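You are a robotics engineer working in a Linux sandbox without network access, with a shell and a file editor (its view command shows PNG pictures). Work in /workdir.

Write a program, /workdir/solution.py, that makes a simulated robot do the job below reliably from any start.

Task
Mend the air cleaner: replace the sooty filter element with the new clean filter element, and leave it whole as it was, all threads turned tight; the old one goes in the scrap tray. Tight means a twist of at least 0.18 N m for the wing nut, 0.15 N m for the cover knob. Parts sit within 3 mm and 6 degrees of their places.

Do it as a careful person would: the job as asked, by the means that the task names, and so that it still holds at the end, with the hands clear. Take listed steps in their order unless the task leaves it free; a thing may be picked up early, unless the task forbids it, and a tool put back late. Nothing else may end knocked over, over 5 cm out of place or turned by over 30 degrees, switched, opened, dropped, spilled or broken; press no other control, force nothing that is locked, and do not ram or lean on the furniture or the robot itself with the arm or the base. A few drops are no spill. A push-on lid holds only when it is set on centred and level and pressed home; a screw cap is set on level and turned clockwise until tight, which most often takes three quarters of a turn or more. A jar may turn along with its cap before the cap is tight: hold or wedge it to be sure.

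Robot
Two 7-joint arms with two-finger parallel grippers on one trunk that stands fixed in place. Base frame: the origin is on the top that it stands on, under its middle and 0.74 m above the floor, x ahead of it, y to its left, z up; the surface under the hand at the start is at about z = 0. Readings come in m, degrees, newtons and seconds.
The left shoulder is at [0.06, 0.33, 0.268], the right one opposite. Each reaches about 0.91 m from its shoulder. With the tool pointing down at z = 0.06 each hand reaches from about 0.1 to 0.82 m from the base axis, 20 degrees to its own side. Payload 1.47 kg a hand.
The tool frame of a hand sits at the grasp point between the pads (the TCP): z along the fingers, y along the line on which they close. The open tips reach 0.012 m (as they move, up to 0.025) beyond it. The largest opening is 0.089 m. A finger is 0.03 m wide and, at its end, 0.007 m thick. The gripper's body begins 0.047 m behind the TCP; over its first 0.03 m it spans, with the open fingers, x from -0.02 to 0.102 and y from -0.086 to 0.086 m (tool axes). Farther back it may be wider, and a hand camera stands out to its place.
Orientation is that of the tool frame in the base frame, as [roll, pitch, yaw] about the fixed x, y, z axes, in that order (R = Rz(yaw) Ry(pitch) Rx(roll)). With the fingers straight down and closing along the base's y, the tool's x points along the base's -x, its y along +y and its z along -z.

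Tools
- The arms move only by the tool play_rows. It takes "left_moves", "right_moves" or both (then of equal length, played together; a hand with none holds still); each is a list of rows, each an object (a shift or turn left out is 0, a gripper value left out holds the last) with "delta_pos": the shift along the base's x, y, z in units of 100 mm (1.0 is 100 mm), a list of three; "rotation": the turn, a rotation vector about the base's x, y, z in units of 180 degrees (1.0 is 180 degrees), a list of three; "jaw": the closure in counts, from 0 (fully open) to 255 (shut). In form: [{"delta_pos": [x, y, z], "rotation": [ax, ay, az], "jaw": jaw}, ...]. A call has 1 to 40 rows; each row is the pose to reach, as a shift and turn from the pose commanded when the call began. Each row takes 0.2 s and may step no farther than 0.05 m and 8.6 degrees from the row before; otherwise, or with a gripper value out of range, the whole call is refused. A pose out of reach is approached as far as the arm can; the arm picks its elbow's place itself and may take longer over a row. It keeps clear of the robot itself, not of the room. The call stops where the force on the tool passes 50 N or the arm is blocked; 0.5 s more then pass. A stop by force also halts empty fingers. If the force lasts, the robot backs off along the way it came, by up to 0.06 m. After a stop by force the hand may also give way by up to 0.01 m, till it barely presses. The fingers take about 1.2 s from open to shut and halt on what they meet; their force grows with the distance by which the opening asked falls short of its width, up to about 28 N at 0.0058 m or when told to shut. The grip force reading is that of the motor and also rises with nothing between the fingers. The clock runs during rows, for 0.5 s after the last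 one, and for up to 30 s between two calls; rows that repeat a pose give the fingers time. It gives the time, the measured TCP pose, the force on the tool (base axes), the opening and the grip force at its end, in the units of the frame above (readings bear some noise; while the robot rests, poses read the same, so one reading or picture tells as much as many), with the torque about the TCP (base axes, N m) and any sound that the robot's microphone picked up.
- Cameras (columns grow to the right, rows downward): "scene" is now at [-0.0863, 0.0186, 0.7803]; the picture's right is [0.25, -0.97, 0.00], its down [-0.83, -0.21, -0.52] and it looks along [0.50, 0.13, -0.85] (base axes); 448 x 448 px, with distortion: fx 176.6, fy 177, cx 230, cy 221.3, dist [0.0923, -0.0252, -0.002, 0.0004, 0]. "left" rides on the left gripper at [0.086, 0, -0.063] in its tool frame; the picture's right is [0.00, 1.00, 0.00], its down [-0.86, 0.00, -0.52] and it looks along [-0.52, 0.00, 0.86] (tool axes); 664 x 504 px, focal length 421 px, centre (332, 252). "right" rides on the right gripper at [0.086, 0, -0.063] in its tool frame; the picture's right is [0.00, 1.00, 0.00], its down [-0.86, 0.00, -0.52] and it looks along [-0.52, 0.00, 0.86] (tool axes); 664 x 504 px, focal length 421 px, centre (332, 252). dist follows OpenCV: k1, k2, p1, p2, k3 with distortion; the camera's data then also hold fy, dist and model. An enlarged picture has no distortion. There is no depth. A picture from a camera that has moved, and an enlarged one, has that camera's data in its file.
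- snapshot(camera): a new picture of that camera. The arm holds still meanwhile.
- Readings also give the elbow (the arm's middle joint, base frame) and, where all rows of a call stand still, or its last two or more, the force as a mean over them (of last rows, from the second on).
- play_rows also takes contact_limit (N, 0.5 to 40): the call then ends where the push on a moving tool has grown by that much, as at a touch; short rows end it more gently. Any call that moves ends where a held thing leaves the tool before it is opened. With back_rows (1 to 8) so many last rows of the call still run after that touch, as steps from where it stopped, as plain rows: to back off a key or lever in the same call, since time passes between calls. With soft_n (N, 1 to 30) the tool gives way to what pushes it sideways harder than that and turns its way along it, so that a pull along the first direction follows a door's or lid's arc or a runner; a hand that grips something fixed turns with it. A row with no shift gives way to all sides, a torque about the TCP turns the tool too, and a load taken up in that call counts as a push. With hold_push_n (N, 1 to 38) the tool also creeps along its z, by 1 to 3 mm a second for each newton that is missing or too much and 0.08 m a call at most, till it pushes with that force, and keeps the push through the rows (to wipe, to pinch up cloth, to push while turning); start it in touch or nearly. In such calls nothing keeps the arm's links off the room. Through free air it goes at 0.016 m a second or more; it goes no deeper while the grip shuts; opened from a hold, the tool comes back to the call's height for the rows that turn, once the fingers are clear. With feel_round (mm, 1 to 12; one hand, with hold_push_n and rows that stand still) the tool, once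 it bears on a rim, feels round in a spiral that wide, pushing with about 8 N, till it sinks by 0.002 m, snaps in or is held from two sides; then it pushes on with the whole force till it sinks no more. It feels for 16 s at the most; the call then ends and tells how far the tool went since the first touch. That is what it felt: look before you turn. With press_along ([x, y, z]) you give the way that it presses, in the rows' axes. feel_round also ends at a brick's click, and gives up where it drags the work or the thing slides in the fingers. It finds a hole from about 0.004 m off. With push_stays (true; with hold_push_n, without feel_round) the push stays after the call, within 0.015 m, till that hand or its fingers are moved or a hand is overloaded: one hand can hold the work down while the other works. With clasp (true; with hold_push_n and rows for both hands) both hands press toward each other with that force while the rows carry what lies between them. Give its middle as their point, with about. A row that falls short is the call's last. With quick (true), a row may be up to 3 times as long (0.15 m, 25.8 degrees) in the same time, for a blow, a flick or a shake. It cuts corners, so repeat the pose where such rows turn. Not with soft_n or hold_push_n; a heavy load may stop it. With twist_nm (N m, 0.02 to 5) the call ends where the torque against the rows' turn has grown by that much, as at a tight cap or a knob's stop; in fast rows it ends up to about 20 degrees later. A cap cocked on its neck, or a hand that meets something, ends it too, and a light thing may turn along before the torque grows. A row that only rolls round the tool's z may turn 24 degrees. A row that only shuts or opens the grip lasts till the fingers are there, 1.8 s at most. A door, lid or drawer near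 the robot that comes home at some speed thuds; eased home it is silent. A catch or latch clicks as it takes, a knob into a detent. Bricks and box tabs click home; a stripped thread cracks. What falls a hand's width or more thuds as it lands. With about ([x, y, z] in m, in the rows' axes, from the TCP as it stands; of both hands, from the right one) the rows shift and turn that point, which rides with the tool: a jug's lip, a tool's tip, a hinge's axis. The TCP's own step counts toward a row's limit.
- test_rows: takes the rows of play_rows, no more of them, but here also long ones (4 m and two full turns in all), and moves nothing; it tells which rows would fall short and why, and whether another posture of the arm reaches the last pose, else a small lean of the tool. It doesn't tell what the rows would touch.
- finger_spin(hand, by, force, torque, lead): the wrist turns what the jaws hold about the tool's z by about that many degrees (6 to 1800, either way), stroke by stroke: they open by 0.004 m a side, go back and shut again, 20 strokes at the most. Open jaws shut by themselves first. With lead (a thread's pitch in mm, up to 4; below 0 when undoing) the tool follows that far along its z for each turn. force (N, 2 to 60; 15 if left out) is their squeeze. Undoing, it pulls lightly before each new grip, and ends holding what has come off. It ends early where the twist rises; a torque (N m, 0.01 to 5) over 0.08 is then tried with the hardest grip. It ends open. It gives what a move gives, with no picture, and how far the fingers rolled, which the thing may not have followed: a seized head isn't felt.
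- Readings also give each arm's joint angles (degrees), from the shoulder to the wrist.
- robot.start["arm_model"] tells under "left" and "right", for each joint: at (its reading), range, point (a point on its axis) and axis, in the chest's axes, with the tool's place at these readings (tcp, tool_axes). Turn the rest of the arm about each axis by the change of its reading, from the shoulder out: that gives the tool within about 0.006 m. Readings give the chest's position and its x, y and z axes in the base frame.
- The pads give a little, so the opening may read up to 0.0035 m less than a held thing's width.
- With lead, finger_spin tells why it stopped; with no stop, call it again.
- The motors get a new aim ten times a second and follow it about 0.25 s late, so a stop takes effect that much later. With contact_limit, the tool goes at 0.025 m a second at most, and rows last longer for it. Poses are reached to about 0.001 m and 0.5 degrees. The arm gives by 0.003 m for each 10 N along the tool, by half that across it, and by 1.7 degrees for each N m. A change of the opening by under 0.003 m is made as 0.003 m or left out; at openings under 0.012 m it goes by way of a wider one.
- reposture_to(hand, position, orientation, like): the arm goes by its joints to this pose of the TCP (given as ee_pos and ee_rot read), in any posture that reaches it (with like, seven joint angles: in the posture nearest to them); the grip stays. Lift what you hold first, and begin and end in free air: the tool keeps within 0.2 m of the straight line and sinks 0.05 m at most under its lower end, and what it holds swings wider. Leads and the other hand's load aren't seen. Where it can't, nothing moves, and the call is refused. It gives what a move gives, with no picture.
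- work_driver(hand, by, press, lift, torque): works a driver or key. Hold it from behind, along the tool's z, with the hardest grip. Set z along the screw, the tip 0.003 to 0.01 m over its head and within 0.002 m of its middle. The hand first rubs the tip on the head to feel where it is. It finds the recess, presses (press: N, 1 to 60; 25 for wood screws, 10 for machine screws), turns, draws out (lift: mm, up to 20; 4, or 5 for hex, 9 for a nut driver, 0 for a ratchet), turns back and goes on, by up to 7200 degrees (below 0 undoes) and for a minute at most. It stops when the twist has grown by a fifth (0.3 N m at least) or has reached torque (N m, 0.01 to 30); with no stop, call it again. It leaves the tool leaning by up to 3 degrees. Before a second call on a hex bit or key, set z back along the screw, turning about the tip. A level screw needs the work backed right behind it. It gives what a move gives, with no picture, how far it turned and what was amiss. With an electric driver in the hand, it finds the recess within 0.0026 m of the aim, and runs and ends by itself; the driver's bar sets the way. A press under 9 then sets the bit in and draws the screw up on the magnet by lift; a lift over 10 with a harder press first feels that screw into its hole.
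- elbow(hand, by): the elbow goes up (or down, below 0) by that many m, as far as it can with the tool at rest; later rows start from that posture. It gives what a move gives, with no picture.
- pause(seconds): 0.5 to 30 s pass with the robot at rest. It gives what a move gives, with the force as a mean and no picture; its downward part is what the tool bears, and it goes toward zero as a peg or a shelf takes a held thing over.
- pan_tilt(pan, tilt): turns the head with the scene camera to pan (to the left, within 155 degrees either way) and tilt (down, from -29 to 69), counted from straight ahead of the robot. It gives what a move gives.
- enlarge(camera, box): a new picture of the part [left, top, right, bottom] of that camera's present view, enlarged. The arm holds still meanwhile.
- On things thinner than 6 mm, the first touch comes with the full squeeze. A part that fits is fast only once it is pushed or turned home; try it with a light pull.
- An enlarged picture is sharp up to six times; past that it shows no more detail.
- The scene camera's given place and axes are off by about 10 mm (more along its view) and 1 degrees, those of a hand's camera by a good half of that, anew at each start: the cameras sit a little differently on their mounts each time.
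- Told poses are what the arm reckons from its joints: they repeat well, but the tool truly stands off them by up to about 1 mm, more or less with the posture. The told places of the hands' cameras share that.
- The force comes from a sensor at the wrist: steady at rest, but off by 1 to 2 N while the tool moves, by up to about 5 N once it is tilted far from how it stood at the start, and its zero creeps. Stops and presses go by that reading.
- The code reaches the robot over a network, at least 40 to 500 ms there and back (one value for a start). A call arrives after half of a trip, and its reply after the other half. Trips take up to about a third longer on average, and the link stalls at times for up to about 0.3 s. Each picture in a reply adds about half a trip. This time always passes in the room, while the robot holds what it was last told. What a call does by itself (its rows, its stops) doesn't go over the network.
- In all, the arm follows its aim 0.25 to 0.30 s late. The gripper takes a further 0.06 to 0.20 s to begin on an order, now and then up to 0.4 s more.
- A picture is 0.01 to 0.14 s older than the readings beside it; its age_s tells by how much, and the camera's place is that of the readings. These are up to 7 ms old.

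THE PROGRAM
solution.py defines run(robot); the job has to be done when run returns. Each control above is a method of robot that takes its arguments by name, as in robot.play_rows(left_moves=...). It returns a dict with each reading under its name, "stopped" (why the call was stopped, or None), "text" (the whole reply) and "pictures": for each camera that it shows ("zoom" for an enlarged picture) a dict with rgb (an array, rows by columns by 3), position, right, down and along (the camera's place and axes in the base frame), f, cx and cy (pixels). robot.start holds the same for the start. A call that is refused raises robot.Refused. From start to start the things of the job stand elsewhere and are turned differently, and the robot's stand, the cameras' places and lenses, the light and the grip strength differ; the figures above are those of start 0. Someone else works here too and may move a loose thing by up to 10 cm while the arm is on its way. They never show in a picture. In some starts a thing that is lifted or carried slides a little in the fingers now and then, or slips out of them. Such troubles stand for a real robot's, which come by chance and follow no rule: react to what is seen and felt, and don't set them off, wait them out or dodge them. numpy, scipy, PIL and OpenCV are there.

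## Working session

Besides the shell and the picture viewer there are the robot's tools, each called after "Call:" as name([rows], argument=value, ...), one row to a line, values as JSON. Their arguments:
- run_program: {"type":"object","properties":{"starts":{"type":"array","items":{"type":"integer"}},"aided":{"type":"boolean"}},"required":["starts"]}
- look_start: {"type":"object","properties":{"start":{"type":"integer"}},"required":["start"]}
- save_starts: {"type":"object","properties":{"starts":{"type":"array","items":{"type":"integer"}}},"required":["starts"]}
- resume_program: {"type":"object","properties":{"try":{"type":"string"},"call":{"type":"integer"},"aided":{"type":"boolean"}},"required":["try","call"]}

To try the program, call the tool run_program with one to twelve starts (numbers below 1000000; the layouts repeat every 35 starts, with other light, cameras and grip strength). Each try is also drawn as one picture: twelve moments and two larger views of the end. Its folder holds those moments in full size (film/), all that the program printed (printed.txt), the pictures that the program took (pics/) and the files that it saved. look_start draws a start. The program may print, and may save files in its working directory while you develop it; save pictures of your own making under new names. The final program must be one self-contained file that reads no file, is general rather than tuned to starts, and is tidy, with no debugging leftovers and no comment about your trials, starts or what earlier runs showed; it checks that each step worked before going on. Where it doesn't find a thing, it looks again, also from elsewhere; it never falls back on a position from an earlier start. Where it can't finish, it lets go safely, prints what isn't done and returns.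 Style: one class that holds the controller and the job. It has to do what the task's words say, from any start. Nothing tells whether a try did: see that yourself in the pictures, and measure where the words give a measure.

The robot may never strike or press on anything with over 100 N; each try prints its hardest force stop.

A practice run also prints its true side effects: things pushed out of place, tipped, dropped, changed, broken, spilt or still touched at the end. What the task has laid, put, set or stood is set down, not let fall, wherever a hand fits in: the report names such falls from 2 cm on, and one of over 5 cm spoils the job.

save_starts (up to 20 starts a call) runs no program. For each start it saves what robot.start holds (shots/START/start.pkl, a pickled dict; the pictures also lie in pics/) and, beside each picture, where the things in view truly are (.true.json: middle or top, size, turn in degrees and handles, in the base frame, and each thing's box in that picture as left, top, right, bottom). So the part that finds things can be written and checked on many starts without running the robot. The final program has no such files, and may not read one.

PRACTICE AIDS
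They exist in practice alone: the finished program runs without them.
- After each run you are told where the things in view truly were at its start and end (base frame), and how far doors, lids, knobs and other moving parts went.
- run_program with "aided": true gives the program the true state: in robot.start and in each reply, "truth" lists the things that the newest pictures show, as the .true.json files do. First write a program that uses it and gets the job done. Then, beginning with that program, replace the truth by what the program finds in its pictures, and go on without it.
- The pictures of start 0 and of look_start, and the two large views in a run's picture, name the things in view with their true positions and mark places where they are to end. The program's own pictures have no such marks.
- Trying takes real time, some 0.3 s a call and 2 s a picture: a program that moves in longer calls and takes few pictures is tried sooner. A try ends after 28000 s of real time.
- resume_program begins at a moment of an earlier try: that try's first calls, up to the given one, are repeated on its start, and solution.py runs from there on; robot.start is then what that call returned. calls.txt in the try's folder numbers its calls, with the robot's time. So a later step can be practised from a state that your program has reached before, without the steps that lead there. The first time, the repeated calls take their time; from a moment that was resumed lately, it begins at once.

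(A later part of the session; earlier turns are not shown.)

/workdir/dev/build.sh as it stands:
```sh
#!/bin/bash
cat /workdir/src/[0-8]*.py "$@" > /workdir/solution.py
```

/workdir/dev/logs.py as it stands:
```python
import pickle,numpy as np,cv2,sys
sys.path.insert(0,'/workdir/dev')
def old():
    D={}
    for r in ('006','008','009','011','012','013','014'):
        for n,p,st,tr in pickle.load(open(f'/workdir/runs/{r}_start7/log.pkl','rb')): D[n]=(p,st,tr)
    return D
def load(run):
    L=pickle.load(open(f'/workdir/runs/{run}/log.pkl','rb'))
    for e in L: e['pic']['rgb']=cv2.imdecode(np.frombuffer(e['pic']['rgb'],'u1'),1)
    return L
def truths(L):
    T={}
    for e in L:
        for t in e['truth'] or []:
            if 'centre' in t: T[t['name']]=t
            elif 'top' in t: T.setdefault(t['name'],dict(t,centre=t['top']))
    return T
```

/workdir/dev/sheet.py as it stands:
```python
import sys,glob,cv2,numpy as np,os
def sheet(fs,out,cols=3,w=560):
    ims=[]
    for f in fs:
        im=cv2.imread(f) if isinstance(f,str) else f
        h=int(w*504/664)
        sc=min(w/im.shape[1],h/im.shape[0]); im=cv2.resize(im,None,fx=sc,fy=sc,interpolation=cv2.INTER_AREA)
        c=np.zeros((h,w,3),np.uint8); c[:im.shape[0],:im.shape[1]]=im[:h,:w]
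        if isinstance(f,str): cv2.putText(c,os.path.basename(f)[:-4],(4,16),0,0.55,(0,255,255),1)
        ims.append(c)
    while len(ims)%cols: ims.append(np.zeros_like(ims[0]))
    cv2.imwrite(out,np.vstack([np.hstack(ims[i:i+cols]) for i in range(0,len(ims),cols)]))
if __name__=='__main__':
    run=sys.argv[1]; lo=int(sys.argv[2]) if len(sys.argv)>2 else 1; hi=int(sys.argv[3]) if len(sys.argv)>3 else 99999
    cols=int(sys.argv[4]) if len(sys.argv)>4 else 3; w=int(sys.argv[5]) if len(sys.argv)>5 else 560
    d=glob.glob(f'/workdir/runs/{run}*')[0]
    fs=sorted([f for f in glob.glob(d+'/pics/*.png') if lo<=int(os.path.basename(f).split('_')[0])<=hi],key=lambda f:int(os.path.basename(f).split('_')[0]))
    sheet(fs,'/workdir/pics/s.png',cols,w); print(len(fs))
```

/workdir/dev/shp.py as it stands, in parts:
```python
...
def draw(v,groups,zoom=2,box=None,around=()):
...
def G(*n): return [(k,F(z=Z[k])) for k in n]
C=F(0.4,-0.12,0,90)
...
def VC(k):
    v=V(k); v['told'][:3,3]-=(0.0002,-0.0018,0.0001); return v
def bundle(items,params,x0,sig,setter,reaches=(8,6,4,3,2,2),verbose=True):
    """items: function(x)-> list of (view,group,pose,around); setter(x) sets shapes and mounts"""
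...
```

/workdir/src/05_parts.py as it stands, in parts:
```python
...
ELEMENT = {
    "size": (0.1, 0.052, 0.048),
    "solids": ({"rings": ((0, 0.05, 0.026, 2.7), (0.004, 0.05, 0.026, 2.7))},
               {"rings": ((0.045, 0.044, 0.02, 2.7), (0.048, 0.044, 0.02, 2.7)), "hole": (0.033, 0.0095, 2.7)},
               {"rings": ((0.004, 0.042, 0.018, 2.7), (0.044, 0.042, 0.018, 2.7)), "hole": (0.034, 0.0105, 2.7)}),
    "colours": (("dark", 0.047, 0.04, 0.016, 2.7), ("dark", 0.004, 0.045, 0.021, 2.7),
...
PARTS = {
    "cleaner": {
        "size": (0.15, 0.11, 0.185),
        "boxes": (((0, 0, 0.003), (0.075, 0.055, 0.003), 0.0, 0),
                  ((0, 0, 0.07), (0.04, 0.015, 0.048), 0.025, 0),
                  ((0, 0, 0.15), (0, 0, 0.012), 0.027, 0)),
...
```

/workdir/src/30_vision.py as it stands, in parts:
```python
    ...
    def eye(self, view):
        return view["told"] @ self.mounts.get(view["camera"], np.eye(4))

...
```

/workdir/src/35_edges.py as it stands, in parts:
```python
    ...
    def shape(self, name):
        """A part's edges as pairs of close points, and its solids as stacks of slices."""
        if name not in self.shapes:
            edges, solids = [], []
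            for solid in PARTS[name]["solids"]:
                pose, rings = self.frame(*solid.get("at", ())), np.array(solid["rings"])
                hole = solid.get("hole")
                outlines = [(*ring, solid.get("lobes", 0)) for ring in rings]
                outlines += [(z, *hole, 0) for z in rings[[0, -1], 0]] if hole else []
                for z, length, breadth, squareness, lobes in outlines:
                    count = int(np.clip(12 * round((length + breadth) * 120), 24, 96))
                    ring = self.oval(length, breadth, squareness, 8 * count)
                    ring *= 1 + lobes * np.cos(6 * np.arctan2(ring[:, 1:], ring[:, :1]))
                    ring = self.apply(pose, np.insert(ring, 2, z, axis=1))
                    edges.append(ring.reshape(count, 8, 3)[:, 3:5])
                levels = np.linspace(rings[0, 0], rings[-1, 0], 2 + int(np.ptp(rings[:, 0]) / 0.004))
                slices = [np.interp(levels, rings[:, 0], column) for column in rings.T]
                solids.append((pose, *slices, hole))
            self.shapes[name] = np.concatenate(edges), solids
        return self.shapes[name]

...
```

View /workdir/pics/s.png

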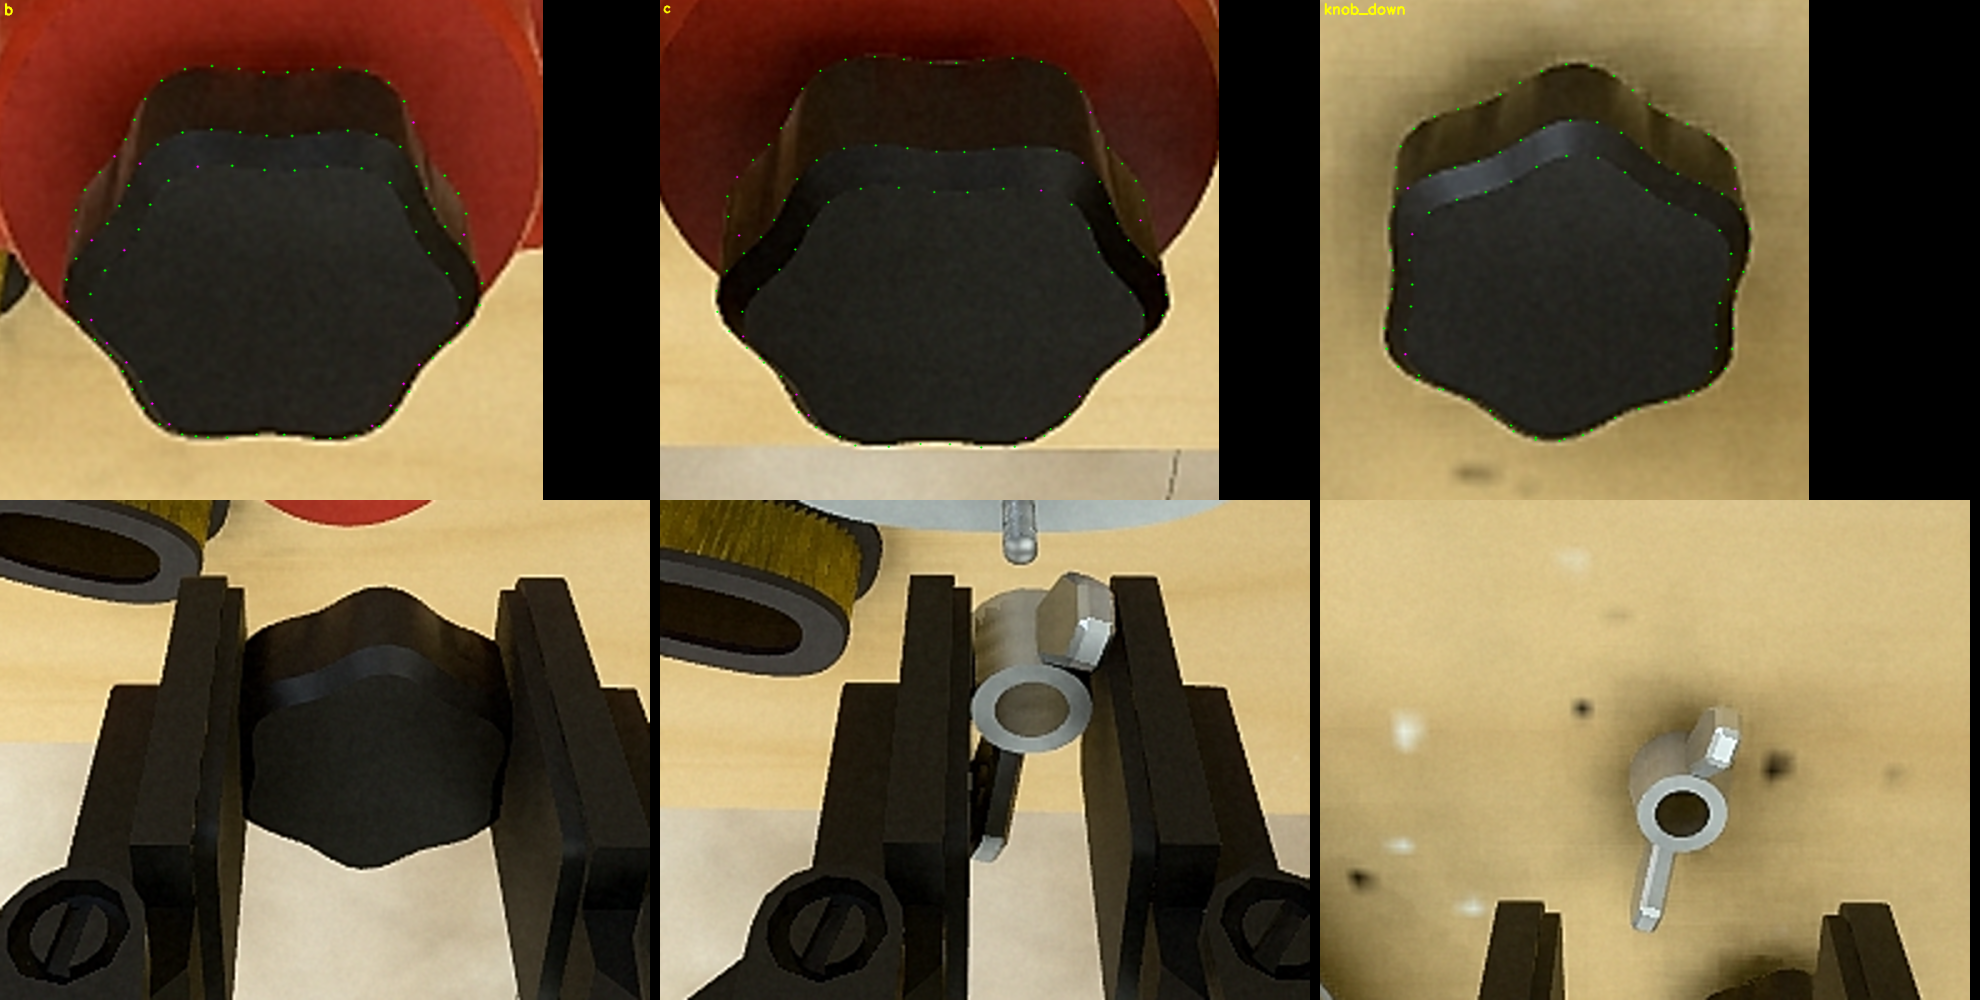

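```bash
cd /workdir/dev && cat > t5.py <<'E'
from shp import *
j.mounts['right']=F(-0.0066,0.0047,-0.0093,-0.4997,0.7049,-0.0626); C=C@F(0.0002,0.0001)
P=dict(fz=(0.004,.001),ta=(0.044,.002),tb=(0.02,.001),tz0=(0.044,.002),t2a=(0.0435,.001),t2b=(0.0195,.001),t2z=(0.048,.001),ha=(0.031,.003),hb=(0.0105,.002),fa=(0.05,.0005),fb=(0.026,.0005),
 ex=(0,.002),ey=(0,.002),eyaw=(0,1),ox=(0,.002),oy=(0,.002),oyaw=(0,1),tx=(0,.002),ty=(0,.002),tyaw=(0,1),tz=(0.026,0.001),tw=(0.003,.001),
 n0=(0.0085,.001),n1=(0.007,.001),n1z=(0.012,.002),nh=(0.0043,.001),wx=(0.0125,.002),wz=(0.012,.002),wa=(0.0085,.002),wb=(0.005,.002),wp=(-45,10),wt=(0.002,.0005),nx=(0,.002),ny=(0,.002),nyaw=(0,3))
names=list(P)
class N: pass
def ns(x):
    p=N(); p.__dict__.update(zip(names,x)); return p
def setter(x):
    p=ns(x)
    S.ELEMENT['solids']=({"rings":((0,p.fa,p.fb,2.7),(p.fz,p.fa,p.fb,2.7))},{"rings":((p.tz0,p.ta,p.tb,2.7),(p.t2z,p.ta,p.tb,2.7))},{"rings":((p.t2z,p.ha,p.hb,2.7),)})
    S.ELEMENT['solids']=({"rings":((0,p.fa,p.fb,2.7),(p.fz,p.fa,p.fb,2.7))},{"rings":((p.tz0,p.ta,p.tb,2.7),(p.t2z,p.t2a,p.t2b,2.7)),'hole':(p.ha,p.hb,2.7)},{"rings":((0.005,0.042,0.018,2.7),(0.04,0.042,0.018,2.7))})
    S.PARTS['tray']['solids']=({"rings":((0,0.08,0.06,60),(p.tz,0.08,0.06,60)),'hole':(0.08-p.tw,0.06-p.tw,60)},)
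    w=((-p.wt,p.wa,p.wb,3),(p.wt,p.wa,p.wb,3))
    S.PARTS['nut']['solids']=({"rings":((0,p.n0,p.n0,2),(p.n1z,p.n1,p.n1,2)),'hole':(p.nh,p.nh,2)},{'rings':w,'at':(p.wx,0,p.wz,0,p.wp,90)},{'rings':w,'at':(-p.wx,0,p.wz,180,p.wp,90)})
W={k:VC(k) for k in 'new0 newgrip base1 nut180 nut135 nut90 nut_down old_down foam0 foam1 old0 side'.split()}
def items(x):
    p=ns(x); c=C; I=np.eye(4); e=F(0.513+p.ex,-0.2085+p.ey,0,-105+p.eyaw); o=F(0.450+p.ox,-0.4335+p.oy,0.004,114+p.oyaw); t=F(0.451+p.tx,-0.4355+p.ty,0,114+p.tyaw)
    return ([(W[k],[('new element',I)],e,()) for k in('new0','base1')]+[(W['old_down'],[('old element',I)],o,()),(W['old_down'],[('tray',I)],t,[('old element',o)]),(W['base1'],[('tray',I)],t,[('old element',o)])]
      +[(W[k],G('old element'),c,[('sleeve',c@F(z=0.082))]) for k in('foam0','foam1')]+[(W['old0'],G('old element'),c,())]
      +[(W[k],G('nut'),c,()) for k in('nut180','nut135','nut90','side')]+[(W['nut_down'],[('nut',I)],F(0.370+p.nx,-0.2995+p.ny,0,161+p.nyaw),())])
x=bundle(items,names,[P[k][0] for k in names],[P[k][1] for k in names],setter,(6,5,4,3,3,2,2))
sheet([draw(v,[(g,p)],3 if g[0][0]!='nut' else 6,'auto',a) for v,g,p,a in items(x)[::1]],'/workdir/pics/s.png',4,500)
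E
time python t5.py
```

```text
inliers 2315 of 3513 rms 0.633
  fz=0.0019±0.0003  ta=0.0439±0.0001  tb=0.0200±0.0000  tz0=0.0449±0.0001  t2a=0.0450±0.0001  t2b=0.0187±0.0000  t2z=0.0485±0.0001  ha=0.0298±0.0001  hb=0.0110±0.0000  fa=0.0495±0.0001  fb=0.0261±0.0001  ex=0.0004±0.0000  ey=0.0003±0.0001  eyaw=-0.2383±0.1191  ox=0.0002±0.0001  oy=-0.0007±0.0001  oyaw=0.3774±0.1345  tx=0.0012±0.0001  ty=-0.0013±0.0001  tyaw=0.0904±0.0661  tz=0.0222±0.0002  tw=0.0007±0.0001  n0=0.0083±0.0001  n1=0.0070±0.0001  n1z=0.0122±0.0001  nh=0.0042±0.0001  wx=0.0131±0.0001  wz=0.0120±0.0001  wa=0.0077±0.0002  wb=0.0049±0.0001  wp=-51.0148±1.9015  wt=0.0016±0.0001  nx=-0.0008±0.0001  ny=-0.0005±0.0001  nyaw=2.0041±0.3985
real	0m6.028s
user	0m6.407s
sys	0m0.516s
```

View /workdir/pics/s.png

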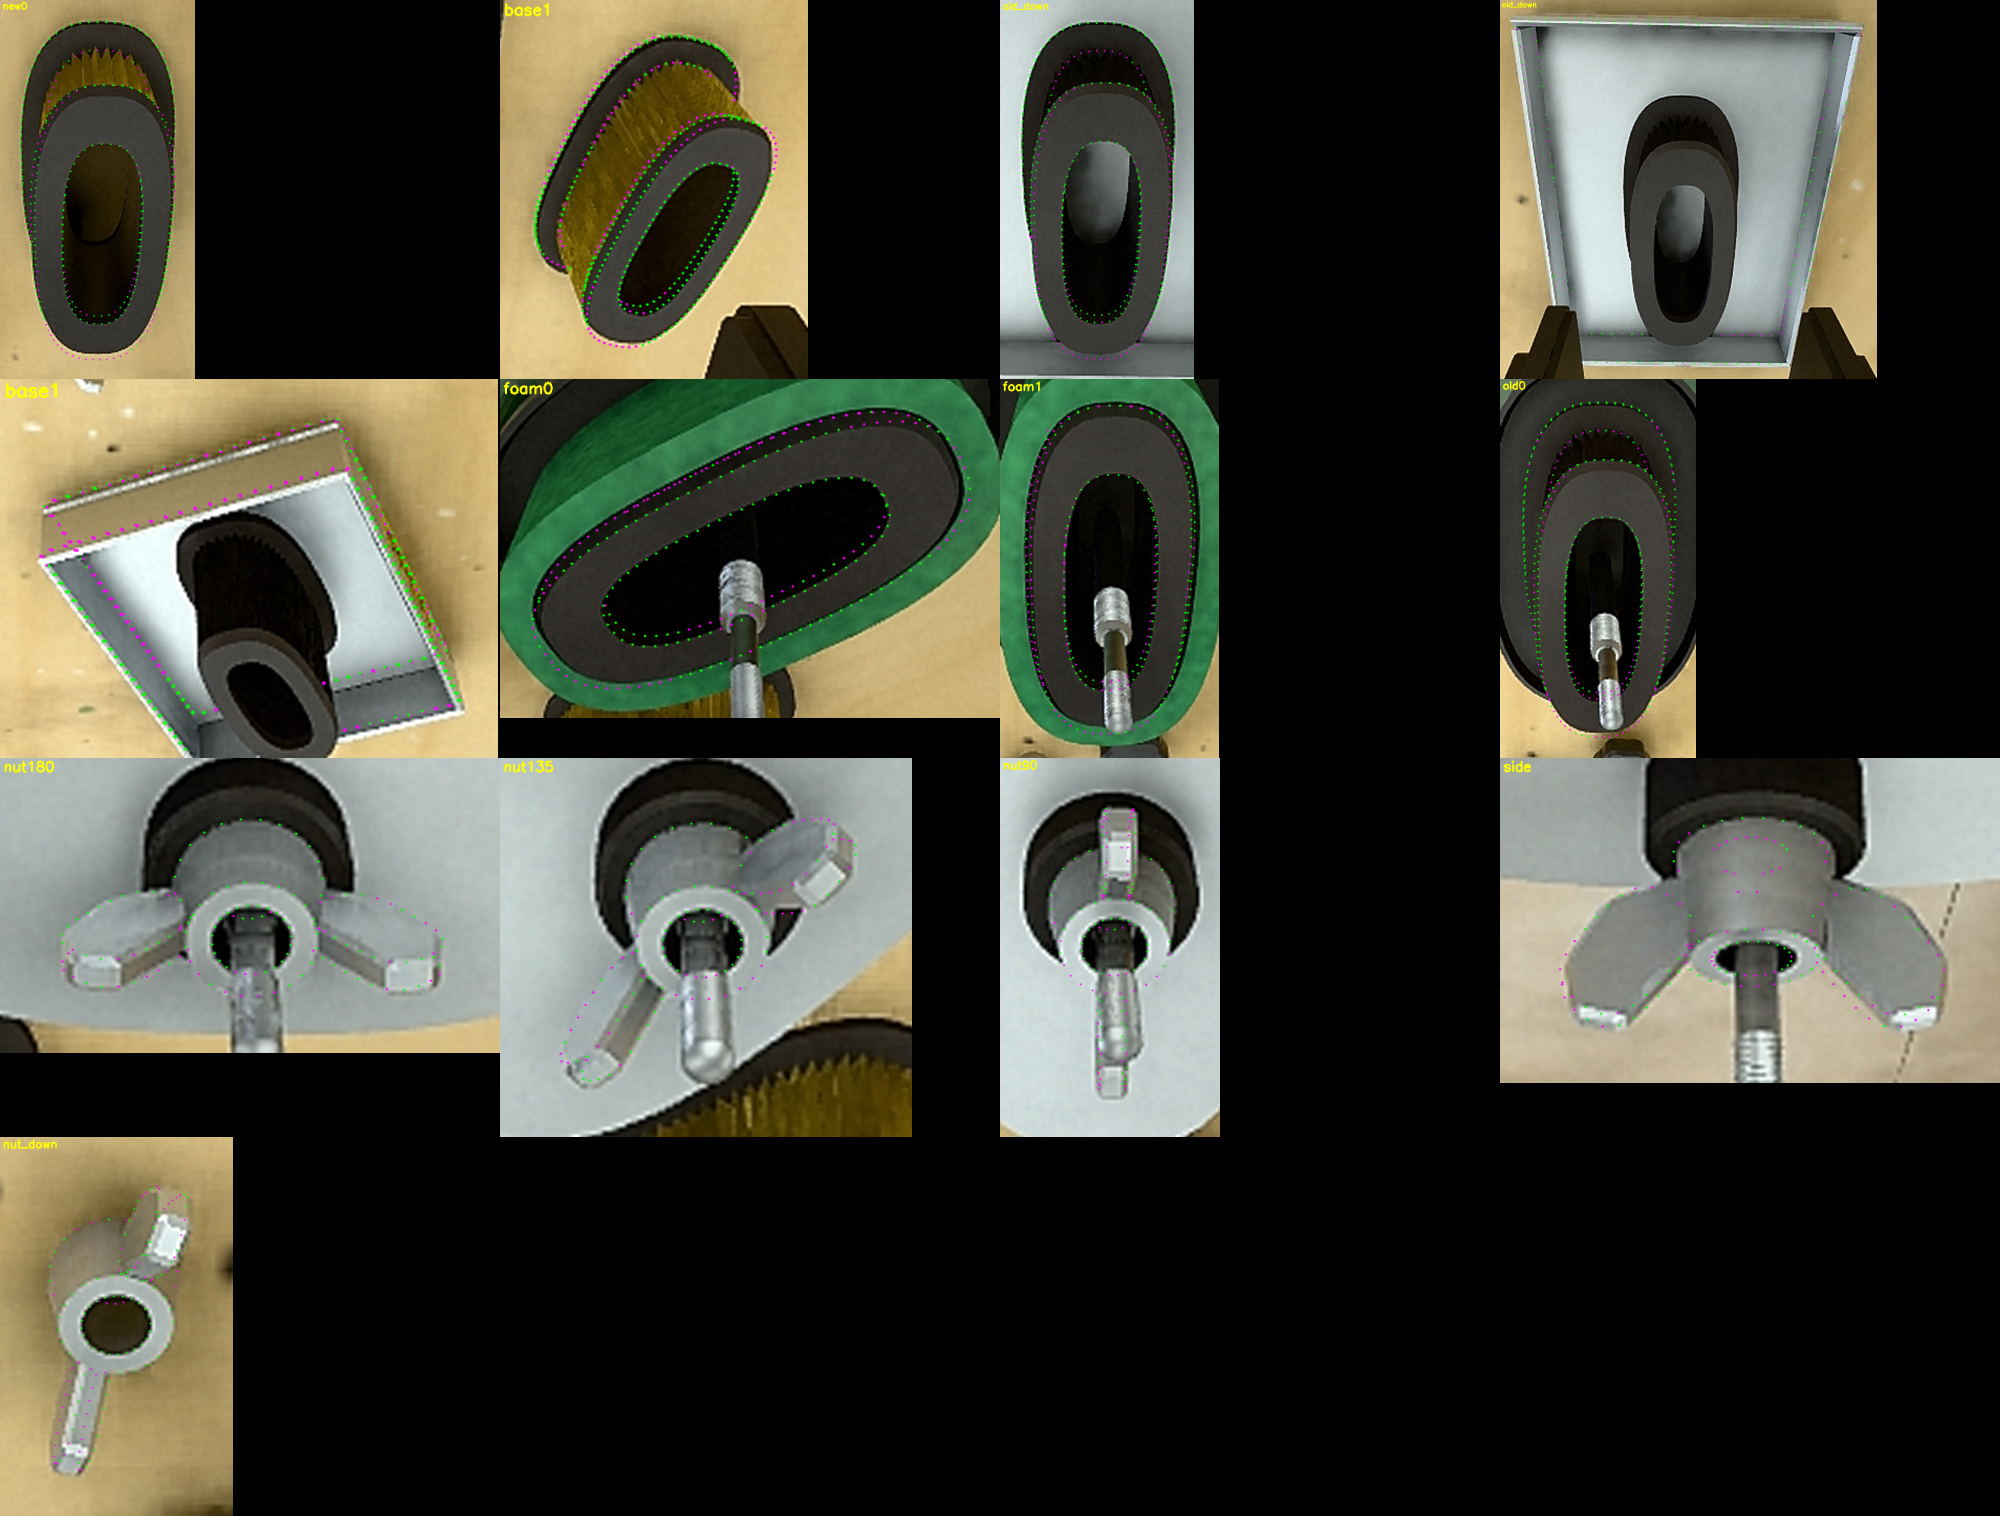

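```bash
cd /workdir && python - <<'E'
s=open('src/35_edges.py').read()
s=s.replace("""                outlines = [(*ring, solid.get("lobes", 0)) for ring in rings]
                outlines += [(z, *hole, 0) for z in rings[[0, -1], 0]] if hole else []
                for z, length, breadth, squareness, lobes in outlines:""","""                outlines = [*rings, (rings[-1, 0], *hole)] if hole else rings
                for z, length, breadth, squareness in () if "ragged" in solid else outlines:""")
s=s.replace("ring *= 1 + lobes * np.cos(6 * np.arctan2(ring[:, 1:], ring[:, :1]))","ring *= 1 + solid.get(\"lobes\", 0) * np.cos(6 * np.arctan2(ring[:, 1:], ring[:, :1]))")
open('src/35_edges.py','w').write(s)
s=open('dev/t5.py').read()
s=s.replace("t2a=(0.0435,.001),t2b=(0.0195,.001)","t2a=(0.0425,.001),t2b=(0.0186,.001)").replace("ha=(0.031,.003),hb=(0.0105,.002)","ha=(0.030,.003),hb=(0.011,.002)").replace("(0.04,0.042,0.018,2.7))}","(0.04,0.042,0.018,2.7)),'ragged':1}").replace("(6,5,4,3,3,2,2)","(3,3,3,2,2)").replace("tz=(0.026,0.001),tw=(0.003,.001)","tz=(0.026,0.0002),tw=(0.002,.001)")
s=s.replace("items(x)[::1]","items(x)[:8]")
open('dev/t5.py','w').write(s)
E
dev/build.sh; cd dev; python t5.py
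```

```text
inliers 2183 of 2809 rms 0.599
  fz=0.0019±0.0003  ta=0.0437±0.0001  tb=0.0202±0.0000  tz0=0.0439±0.0002  t2a=0.0424±0.0001  t2b=0.0187±0.0000  t2z=0.0486±0.0001  ha=0.0299±0.0001  hb=0.0109±0.0000  fa=0.0497±0.0001  fb=0.0262±0.0001  ex=0.0003±0.0000  ey=0.0001±0.0001  eyaw=-0.1422±0.1228  ox=0.0003±0.0001  oy=-0.0009±0.0001  oyaw=0.4109±0.1390  tx=0.0002±0.0001  ty=-0.0004±0.0001  tyaw=0.1102±0.0773  tz=0.0258±0.0001  tw=0.0018±0.0001  n0=0.0083±0.0001  n1=0.0070±0.0001  n1z=0.0122±0.0001  nh=0.0042±0.0001  wx=0.0132±0.0001  wz=0.0116±0.0001  wa=0.0078±0.0002  wb=0.0043±0.0001  wp=-50.2340±1.6128  wt=0.0020±0.0000  nx=-0.0008±0.0001  ny=-0.0005±0.0001  nyaw=0.7657±0.3581
```

View /workdir/pics/s.png

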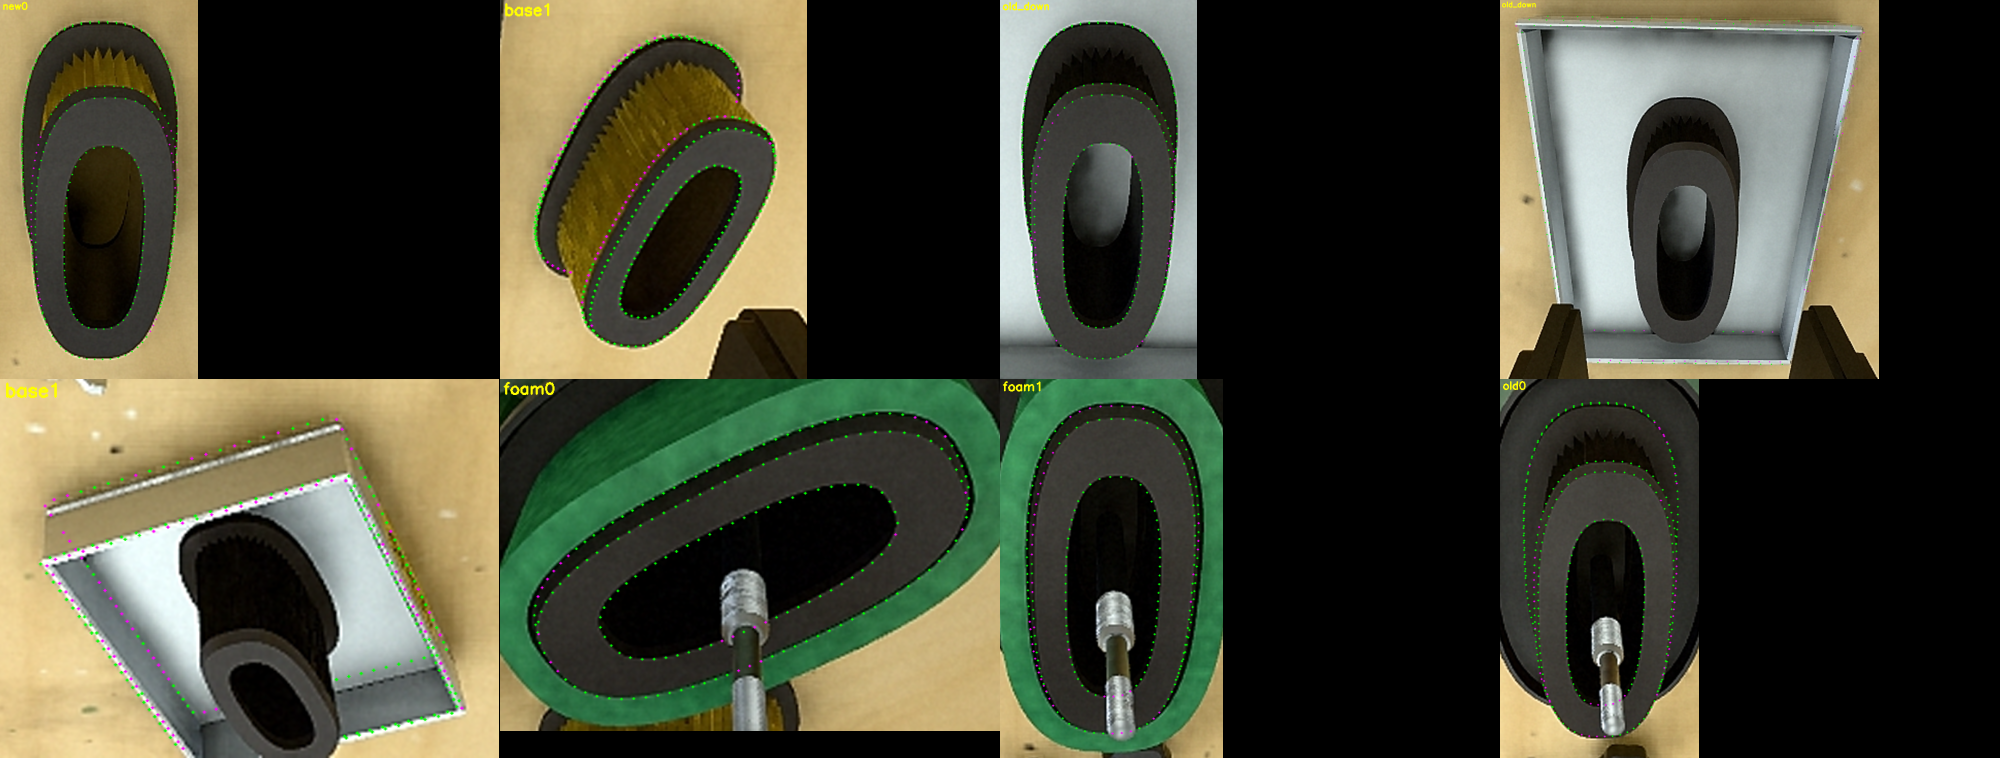

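```bash
cd /workdir && ls runs/ runs/014_start7 | head -60; cat dev/lib0.py; cat runs/014_start7/printed.txt | cut -c1-220 | head -120
```

```text
runs/:
002_start1
004_start0
005_start7
006_start7
007_start7
008_start7
009_start7
010_start0
010_start1
010_start2
010_start3
010_start4
010_start5
011_start7
012_start7
013_start7
014_start7
015_start29
016_start29
017_start0
017_start1
017_start13
017_start15
017_start4
017_start5
017_start7
017_start9
018_start10
018_start11
018_start12
018_start14
018_start16
018_start17
018_start18
018_start19
018_start2
018_start3
018_start6
018_start8
019_start20
019_start21
019_start22
019_start23
019_start24
019_start25
019_start26
019_start27
019_start28
019_start29
019_start30
019_start31
020_start32
020_start33
020_start34
021_start29

runs/014_start7:
calls.txt
film
import numpy as np, pickle, cv2
from scipy.spatial.transform import Rotation as Rot
np.set_printoptions(precision=4, suppress=True, linewidth=200)
def Rdown(yaw): return Rot.from_euler('xyz',[180,0,yaw],degrees=True)
class B:
    def __init__(s,robot):
        s.r=robot; s.st=dict(robot.start); s.n=0; s.truth={}; s.tr(robot.start); s.log=[]
    def tr(s,rep):
        for t in rep.get('truth') or []:
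            if 'centre' in t: s.truth[t['name']]=t
    def up(s,rep,verbose=True,h=None):
        s.tr(rep)
        if 'time' in rep: s.st.update(rep)
        if verbose:
            keep=[l for l in rep['text'].split('\n') if not l.startswith(('chest','head pan')) and not (h and l.startswith('left' if h=='right' else 'right')) and 'elbow' not in l and 'joints allow' not in l]
            print('   ',' | '.join(keep).replace(str(h)+'_',''), '| stopped:',rep['stopped'] )
        return rep
    def pos(s,h): return np.array(s.st[h+'_ee_pos'])
    def rot(s,h): return Rot.from_euler('xyz',s.st[h+'_ee_rot'],degrees=True)
    def yaw(s,h): 
        x=s.rot(h).apply([1,0,0]); return np.degrees(np.arctan2(x[1],x[0]))
    def rows(s,h,p=None,R=None,jaw=None,step=0.04,ang=8.0,turn=None):
        d=np.zeros(3) if p is None else np.array(p)-s.pos(h)
        rv=np.zeros(3) if R is None else (R*s.rot(h).inv()).as_rotvec(degrees=True)
        if turn is not None: rv=np.array([0,0,turn*1.0])
        n=max(1,int(np.ceil(max(np.linalg.norm(d)/step,np.linalg.norm(rv)/ang))))
        out=[]
        for i in range(1,n+1):
            r={'delta_pos':list(d*10*i/n),'rotation':list(rv/180*i/n)}
            if jaw is not None: r['jaw']=int(jaw)
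            out.append(r)
        return out
    def go(s,h,p=None,R=None,jaw=None,step=0.04,ang=8.0,turn=None,v=True,**k):
        return s.up(s.r.play_rows(**{h+'_moves':s.rows(h,p,R,jaw,step,ang,turn)},**k),v,h)
    def rel(s,h,d,step=0.04,v=True,hold=0,**k):
        rows=s.rows(h,s.pos(h)+np.array(d),step=step); rows+=[rows[-1]]*hold
        return s.up(s.r.play_rows(**{h+'_moves':rows},**k),v,h)
    def jaw(s,h,j,n=1,v=True,**k):
        return s.up(s.r.play_rows(**{h+'_moves':[{'jaw':int(j)}]*n},**k),v,h)
    def snap(s,h,name=None):
        rep=s.r.snapshot(camera=h); s.tr(rep); p=rep['pictures'][h]
        if name:
            s.log.append((name,p,{k:v for k,v in s.st.items() if k not in('pictures',)},rep.get('truth')))
            pickle.dump(s.log,open('log.pkl','wb'))
        return p
    def zoom(s,h,box,name=None):
        rep=s.r.enlarge(camera=h,box=box); s.tr(rep); p=rep['pictures']['zoom']
        if name:
            s.log.append((name,p,{k:v for k,v in s.st.items() if k not in('pictures',)},rep.get('truth')))
            pickle.dump(s.log,open('log.pkl','wb'))
        return p
    def pt(s):
        for t in s.truth.values(): print('  T',t['name'],t['centre'],t['size'],t['yaw'],t['tilt'],t['foot_top_z'],{k:v for k,v in t.items() if k not in('name','centre','size','yaw','tilt','foot_top_z','box')})

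    def park(s,h):
        sg=1 if h=='left' else -1
        s.go(h,[0.3,sg*0.6,0.42],v=True)
    def roll(s,h,deg,dz=0.0,rate=22.0,v=True,**k):
        n=int(np.ceil(abs(deg)/rate))
        rows=[{'delta_pos':[0,0,dz*10*i/n],'rotation':[0,0,deg/180*i/n]} for i in range(1,n+1)]
        return s.up(s.r.play_rows(**{h+'_moves':rows},**k),v,h)
    def F(s,h):
        return np.array(s.up(s.r.pause(seconds=0.5),False)[h+'_mean force'])
def J(w): return int(round(255*(1-w/0.0888)))
CAMR=np.array([[0,1,0],[-0.8555,0,-0.5178],[-0.5178,0,0.8555]]).T
CAMP=np.array([0.086,0,-0.063])
def campose(pos,target,down):
    a=np.array(target,float)-pos; a/=np.linalg.norm(a); d=np.array(down,float); d-=a*(a@d); d/=np.linalg.norm(d)
    R=np.array([np.cross(d,a),d,a]).T@CAMR.T
    return list(np.array(pos)-R@CAMP), list(Rot.from_matrix(R).as_euler('xyz',degrees=True))
```

```bash
cd /workdir && ls runs/014_start7 runs/013_start7; grep -v "^ *T " runs/014_start7/printed.txt | cut -c1-200 | head -70; grep -A200 "^def run" runs/014_start7/solution.py 2>/dev/null | head -80
```

```text
runs/013_start7:
calls.txt
film
film.png
log.pkl
out.txt
pics
printed.txt
solution.py

runs/014_start7:
calls.txt
film
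film.png
log.pkl
out.txt
pics
printed.txt
solution.py
def run(robot):
    sys.stdout=open('out.txt','w',buffering=1)
    b=B(robot); h='right'
    S=[0.4,-0.12]; C=[0.36,0.06]; K=[0.42,-0.28]
    def screw(name,stroke,wopen,yaw0,pitch,n):
        m=int(np.ceil(stroke/23))
        for i in range(n):
            z=b.pos(h)[2]
            rows=[{'rotation':[0,0,-stroke/180*k/m],'delta_pos':[0,0,-10*pitch*stroke/360*k/m]} for k in range(1,m+1)]
            r=b.up(robot.play_rows(right_moves=([{'jaw':255}] if i else [])+rows,twist_nm=0.12),1,h)
            if i<3:
                b.rel(h,[0,0,0.002],v=1); b.snap(h); print(b.truth[name]); b.rel(h,[0,0,-0.002],v=0)
            if r['stopped']:
                b.snap(h); print('STOP',i,b.truth[name])
                for k in range(8):
                    b.roll(h,-4,v=0); t=b.st[h+'_ft_torque']; print(b.yaw(h),b.st[h+'_width'],t,b.st['stopped'])
                    if t[2]>0.3: break
                b.snap(h); print('END',i,b.truth[name])
                return
            rows=[{'jaw':J(wopen)}]+[{'rotation':[0,0,stroke/180*k/m]} for k in range(1,m+1)]
            b.up(robot.play_rows(right_moves=rows),0,h)
    b.go(h,S+[0.205],Rdown(180))
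    b.rel(h,[0,0,-0.04],step=0.004,contact_limit=3); b.snap(h,'nuton'); print(b.truth['wing nut'])
    b.rel(h,[0,0,-0.0007])
    screw('wing nut',180,0.048,180,0.0008,16)
    b.jaw(h,J(0.03),v=0); b.rel(h,[0,0,0.07],v=0); b.snap(h,'nutdone')
    b.go(h,S+[0.23],Rdown(90),v=0)
    b.go(h,C+[0.22],Rdown(180),jaw=J(0.075),v=0)
    b.go(h,C+[0.092],Rdown(180),v=0)
    b.jaw(h,255)
    b.go(h,C+[0.28],Rdown(180),v=0)
    b.go(h,S+[0.28],Rdown(180),v=0); b.snap(h,'coverover')
    b.go(h,S+[0.19],Rdown(180)); b.snap(h,'coverover2')
    b.rel(h,[0,0,-0.025],step=0.003,contact_limit=4); b.snap(h,'coverin')
    b.jaw(h,J(0.075),v=0); b.go(h,S+[0.23],Rdown(180),v=0)
    b.go(h,K+[0.22],Rdown(176),jaw=J(0.05),v=0)
    b.go(h,K+[0.0285],Rdown(176),v=0)
    b.jaw(h,255)
    b.go(h,K+[0.22],Rdown(176),v=0)
    b.go(h,S+[0.22],Rdown(180),v=0)
    b.go(h,S+[0.208],Rdown(180)); b.snap(h,'knobover')
    print('CHECK',b.st['time'])
    b.rel(h,[0,0,-0.015],step=0.002,contact_limit=3); b.snap(h,'knobon'); print(b.truth['cover knob'])
    b.rel(h,[0,0,-0.0007])
    screw('cover knob',180,0.044,180,0.0008,16)
    b.jaw(h,J(0.05),v=0); b.rel(h,[0,0,0.07],v=0); b.snap(h,'done')
    b.pt()
```

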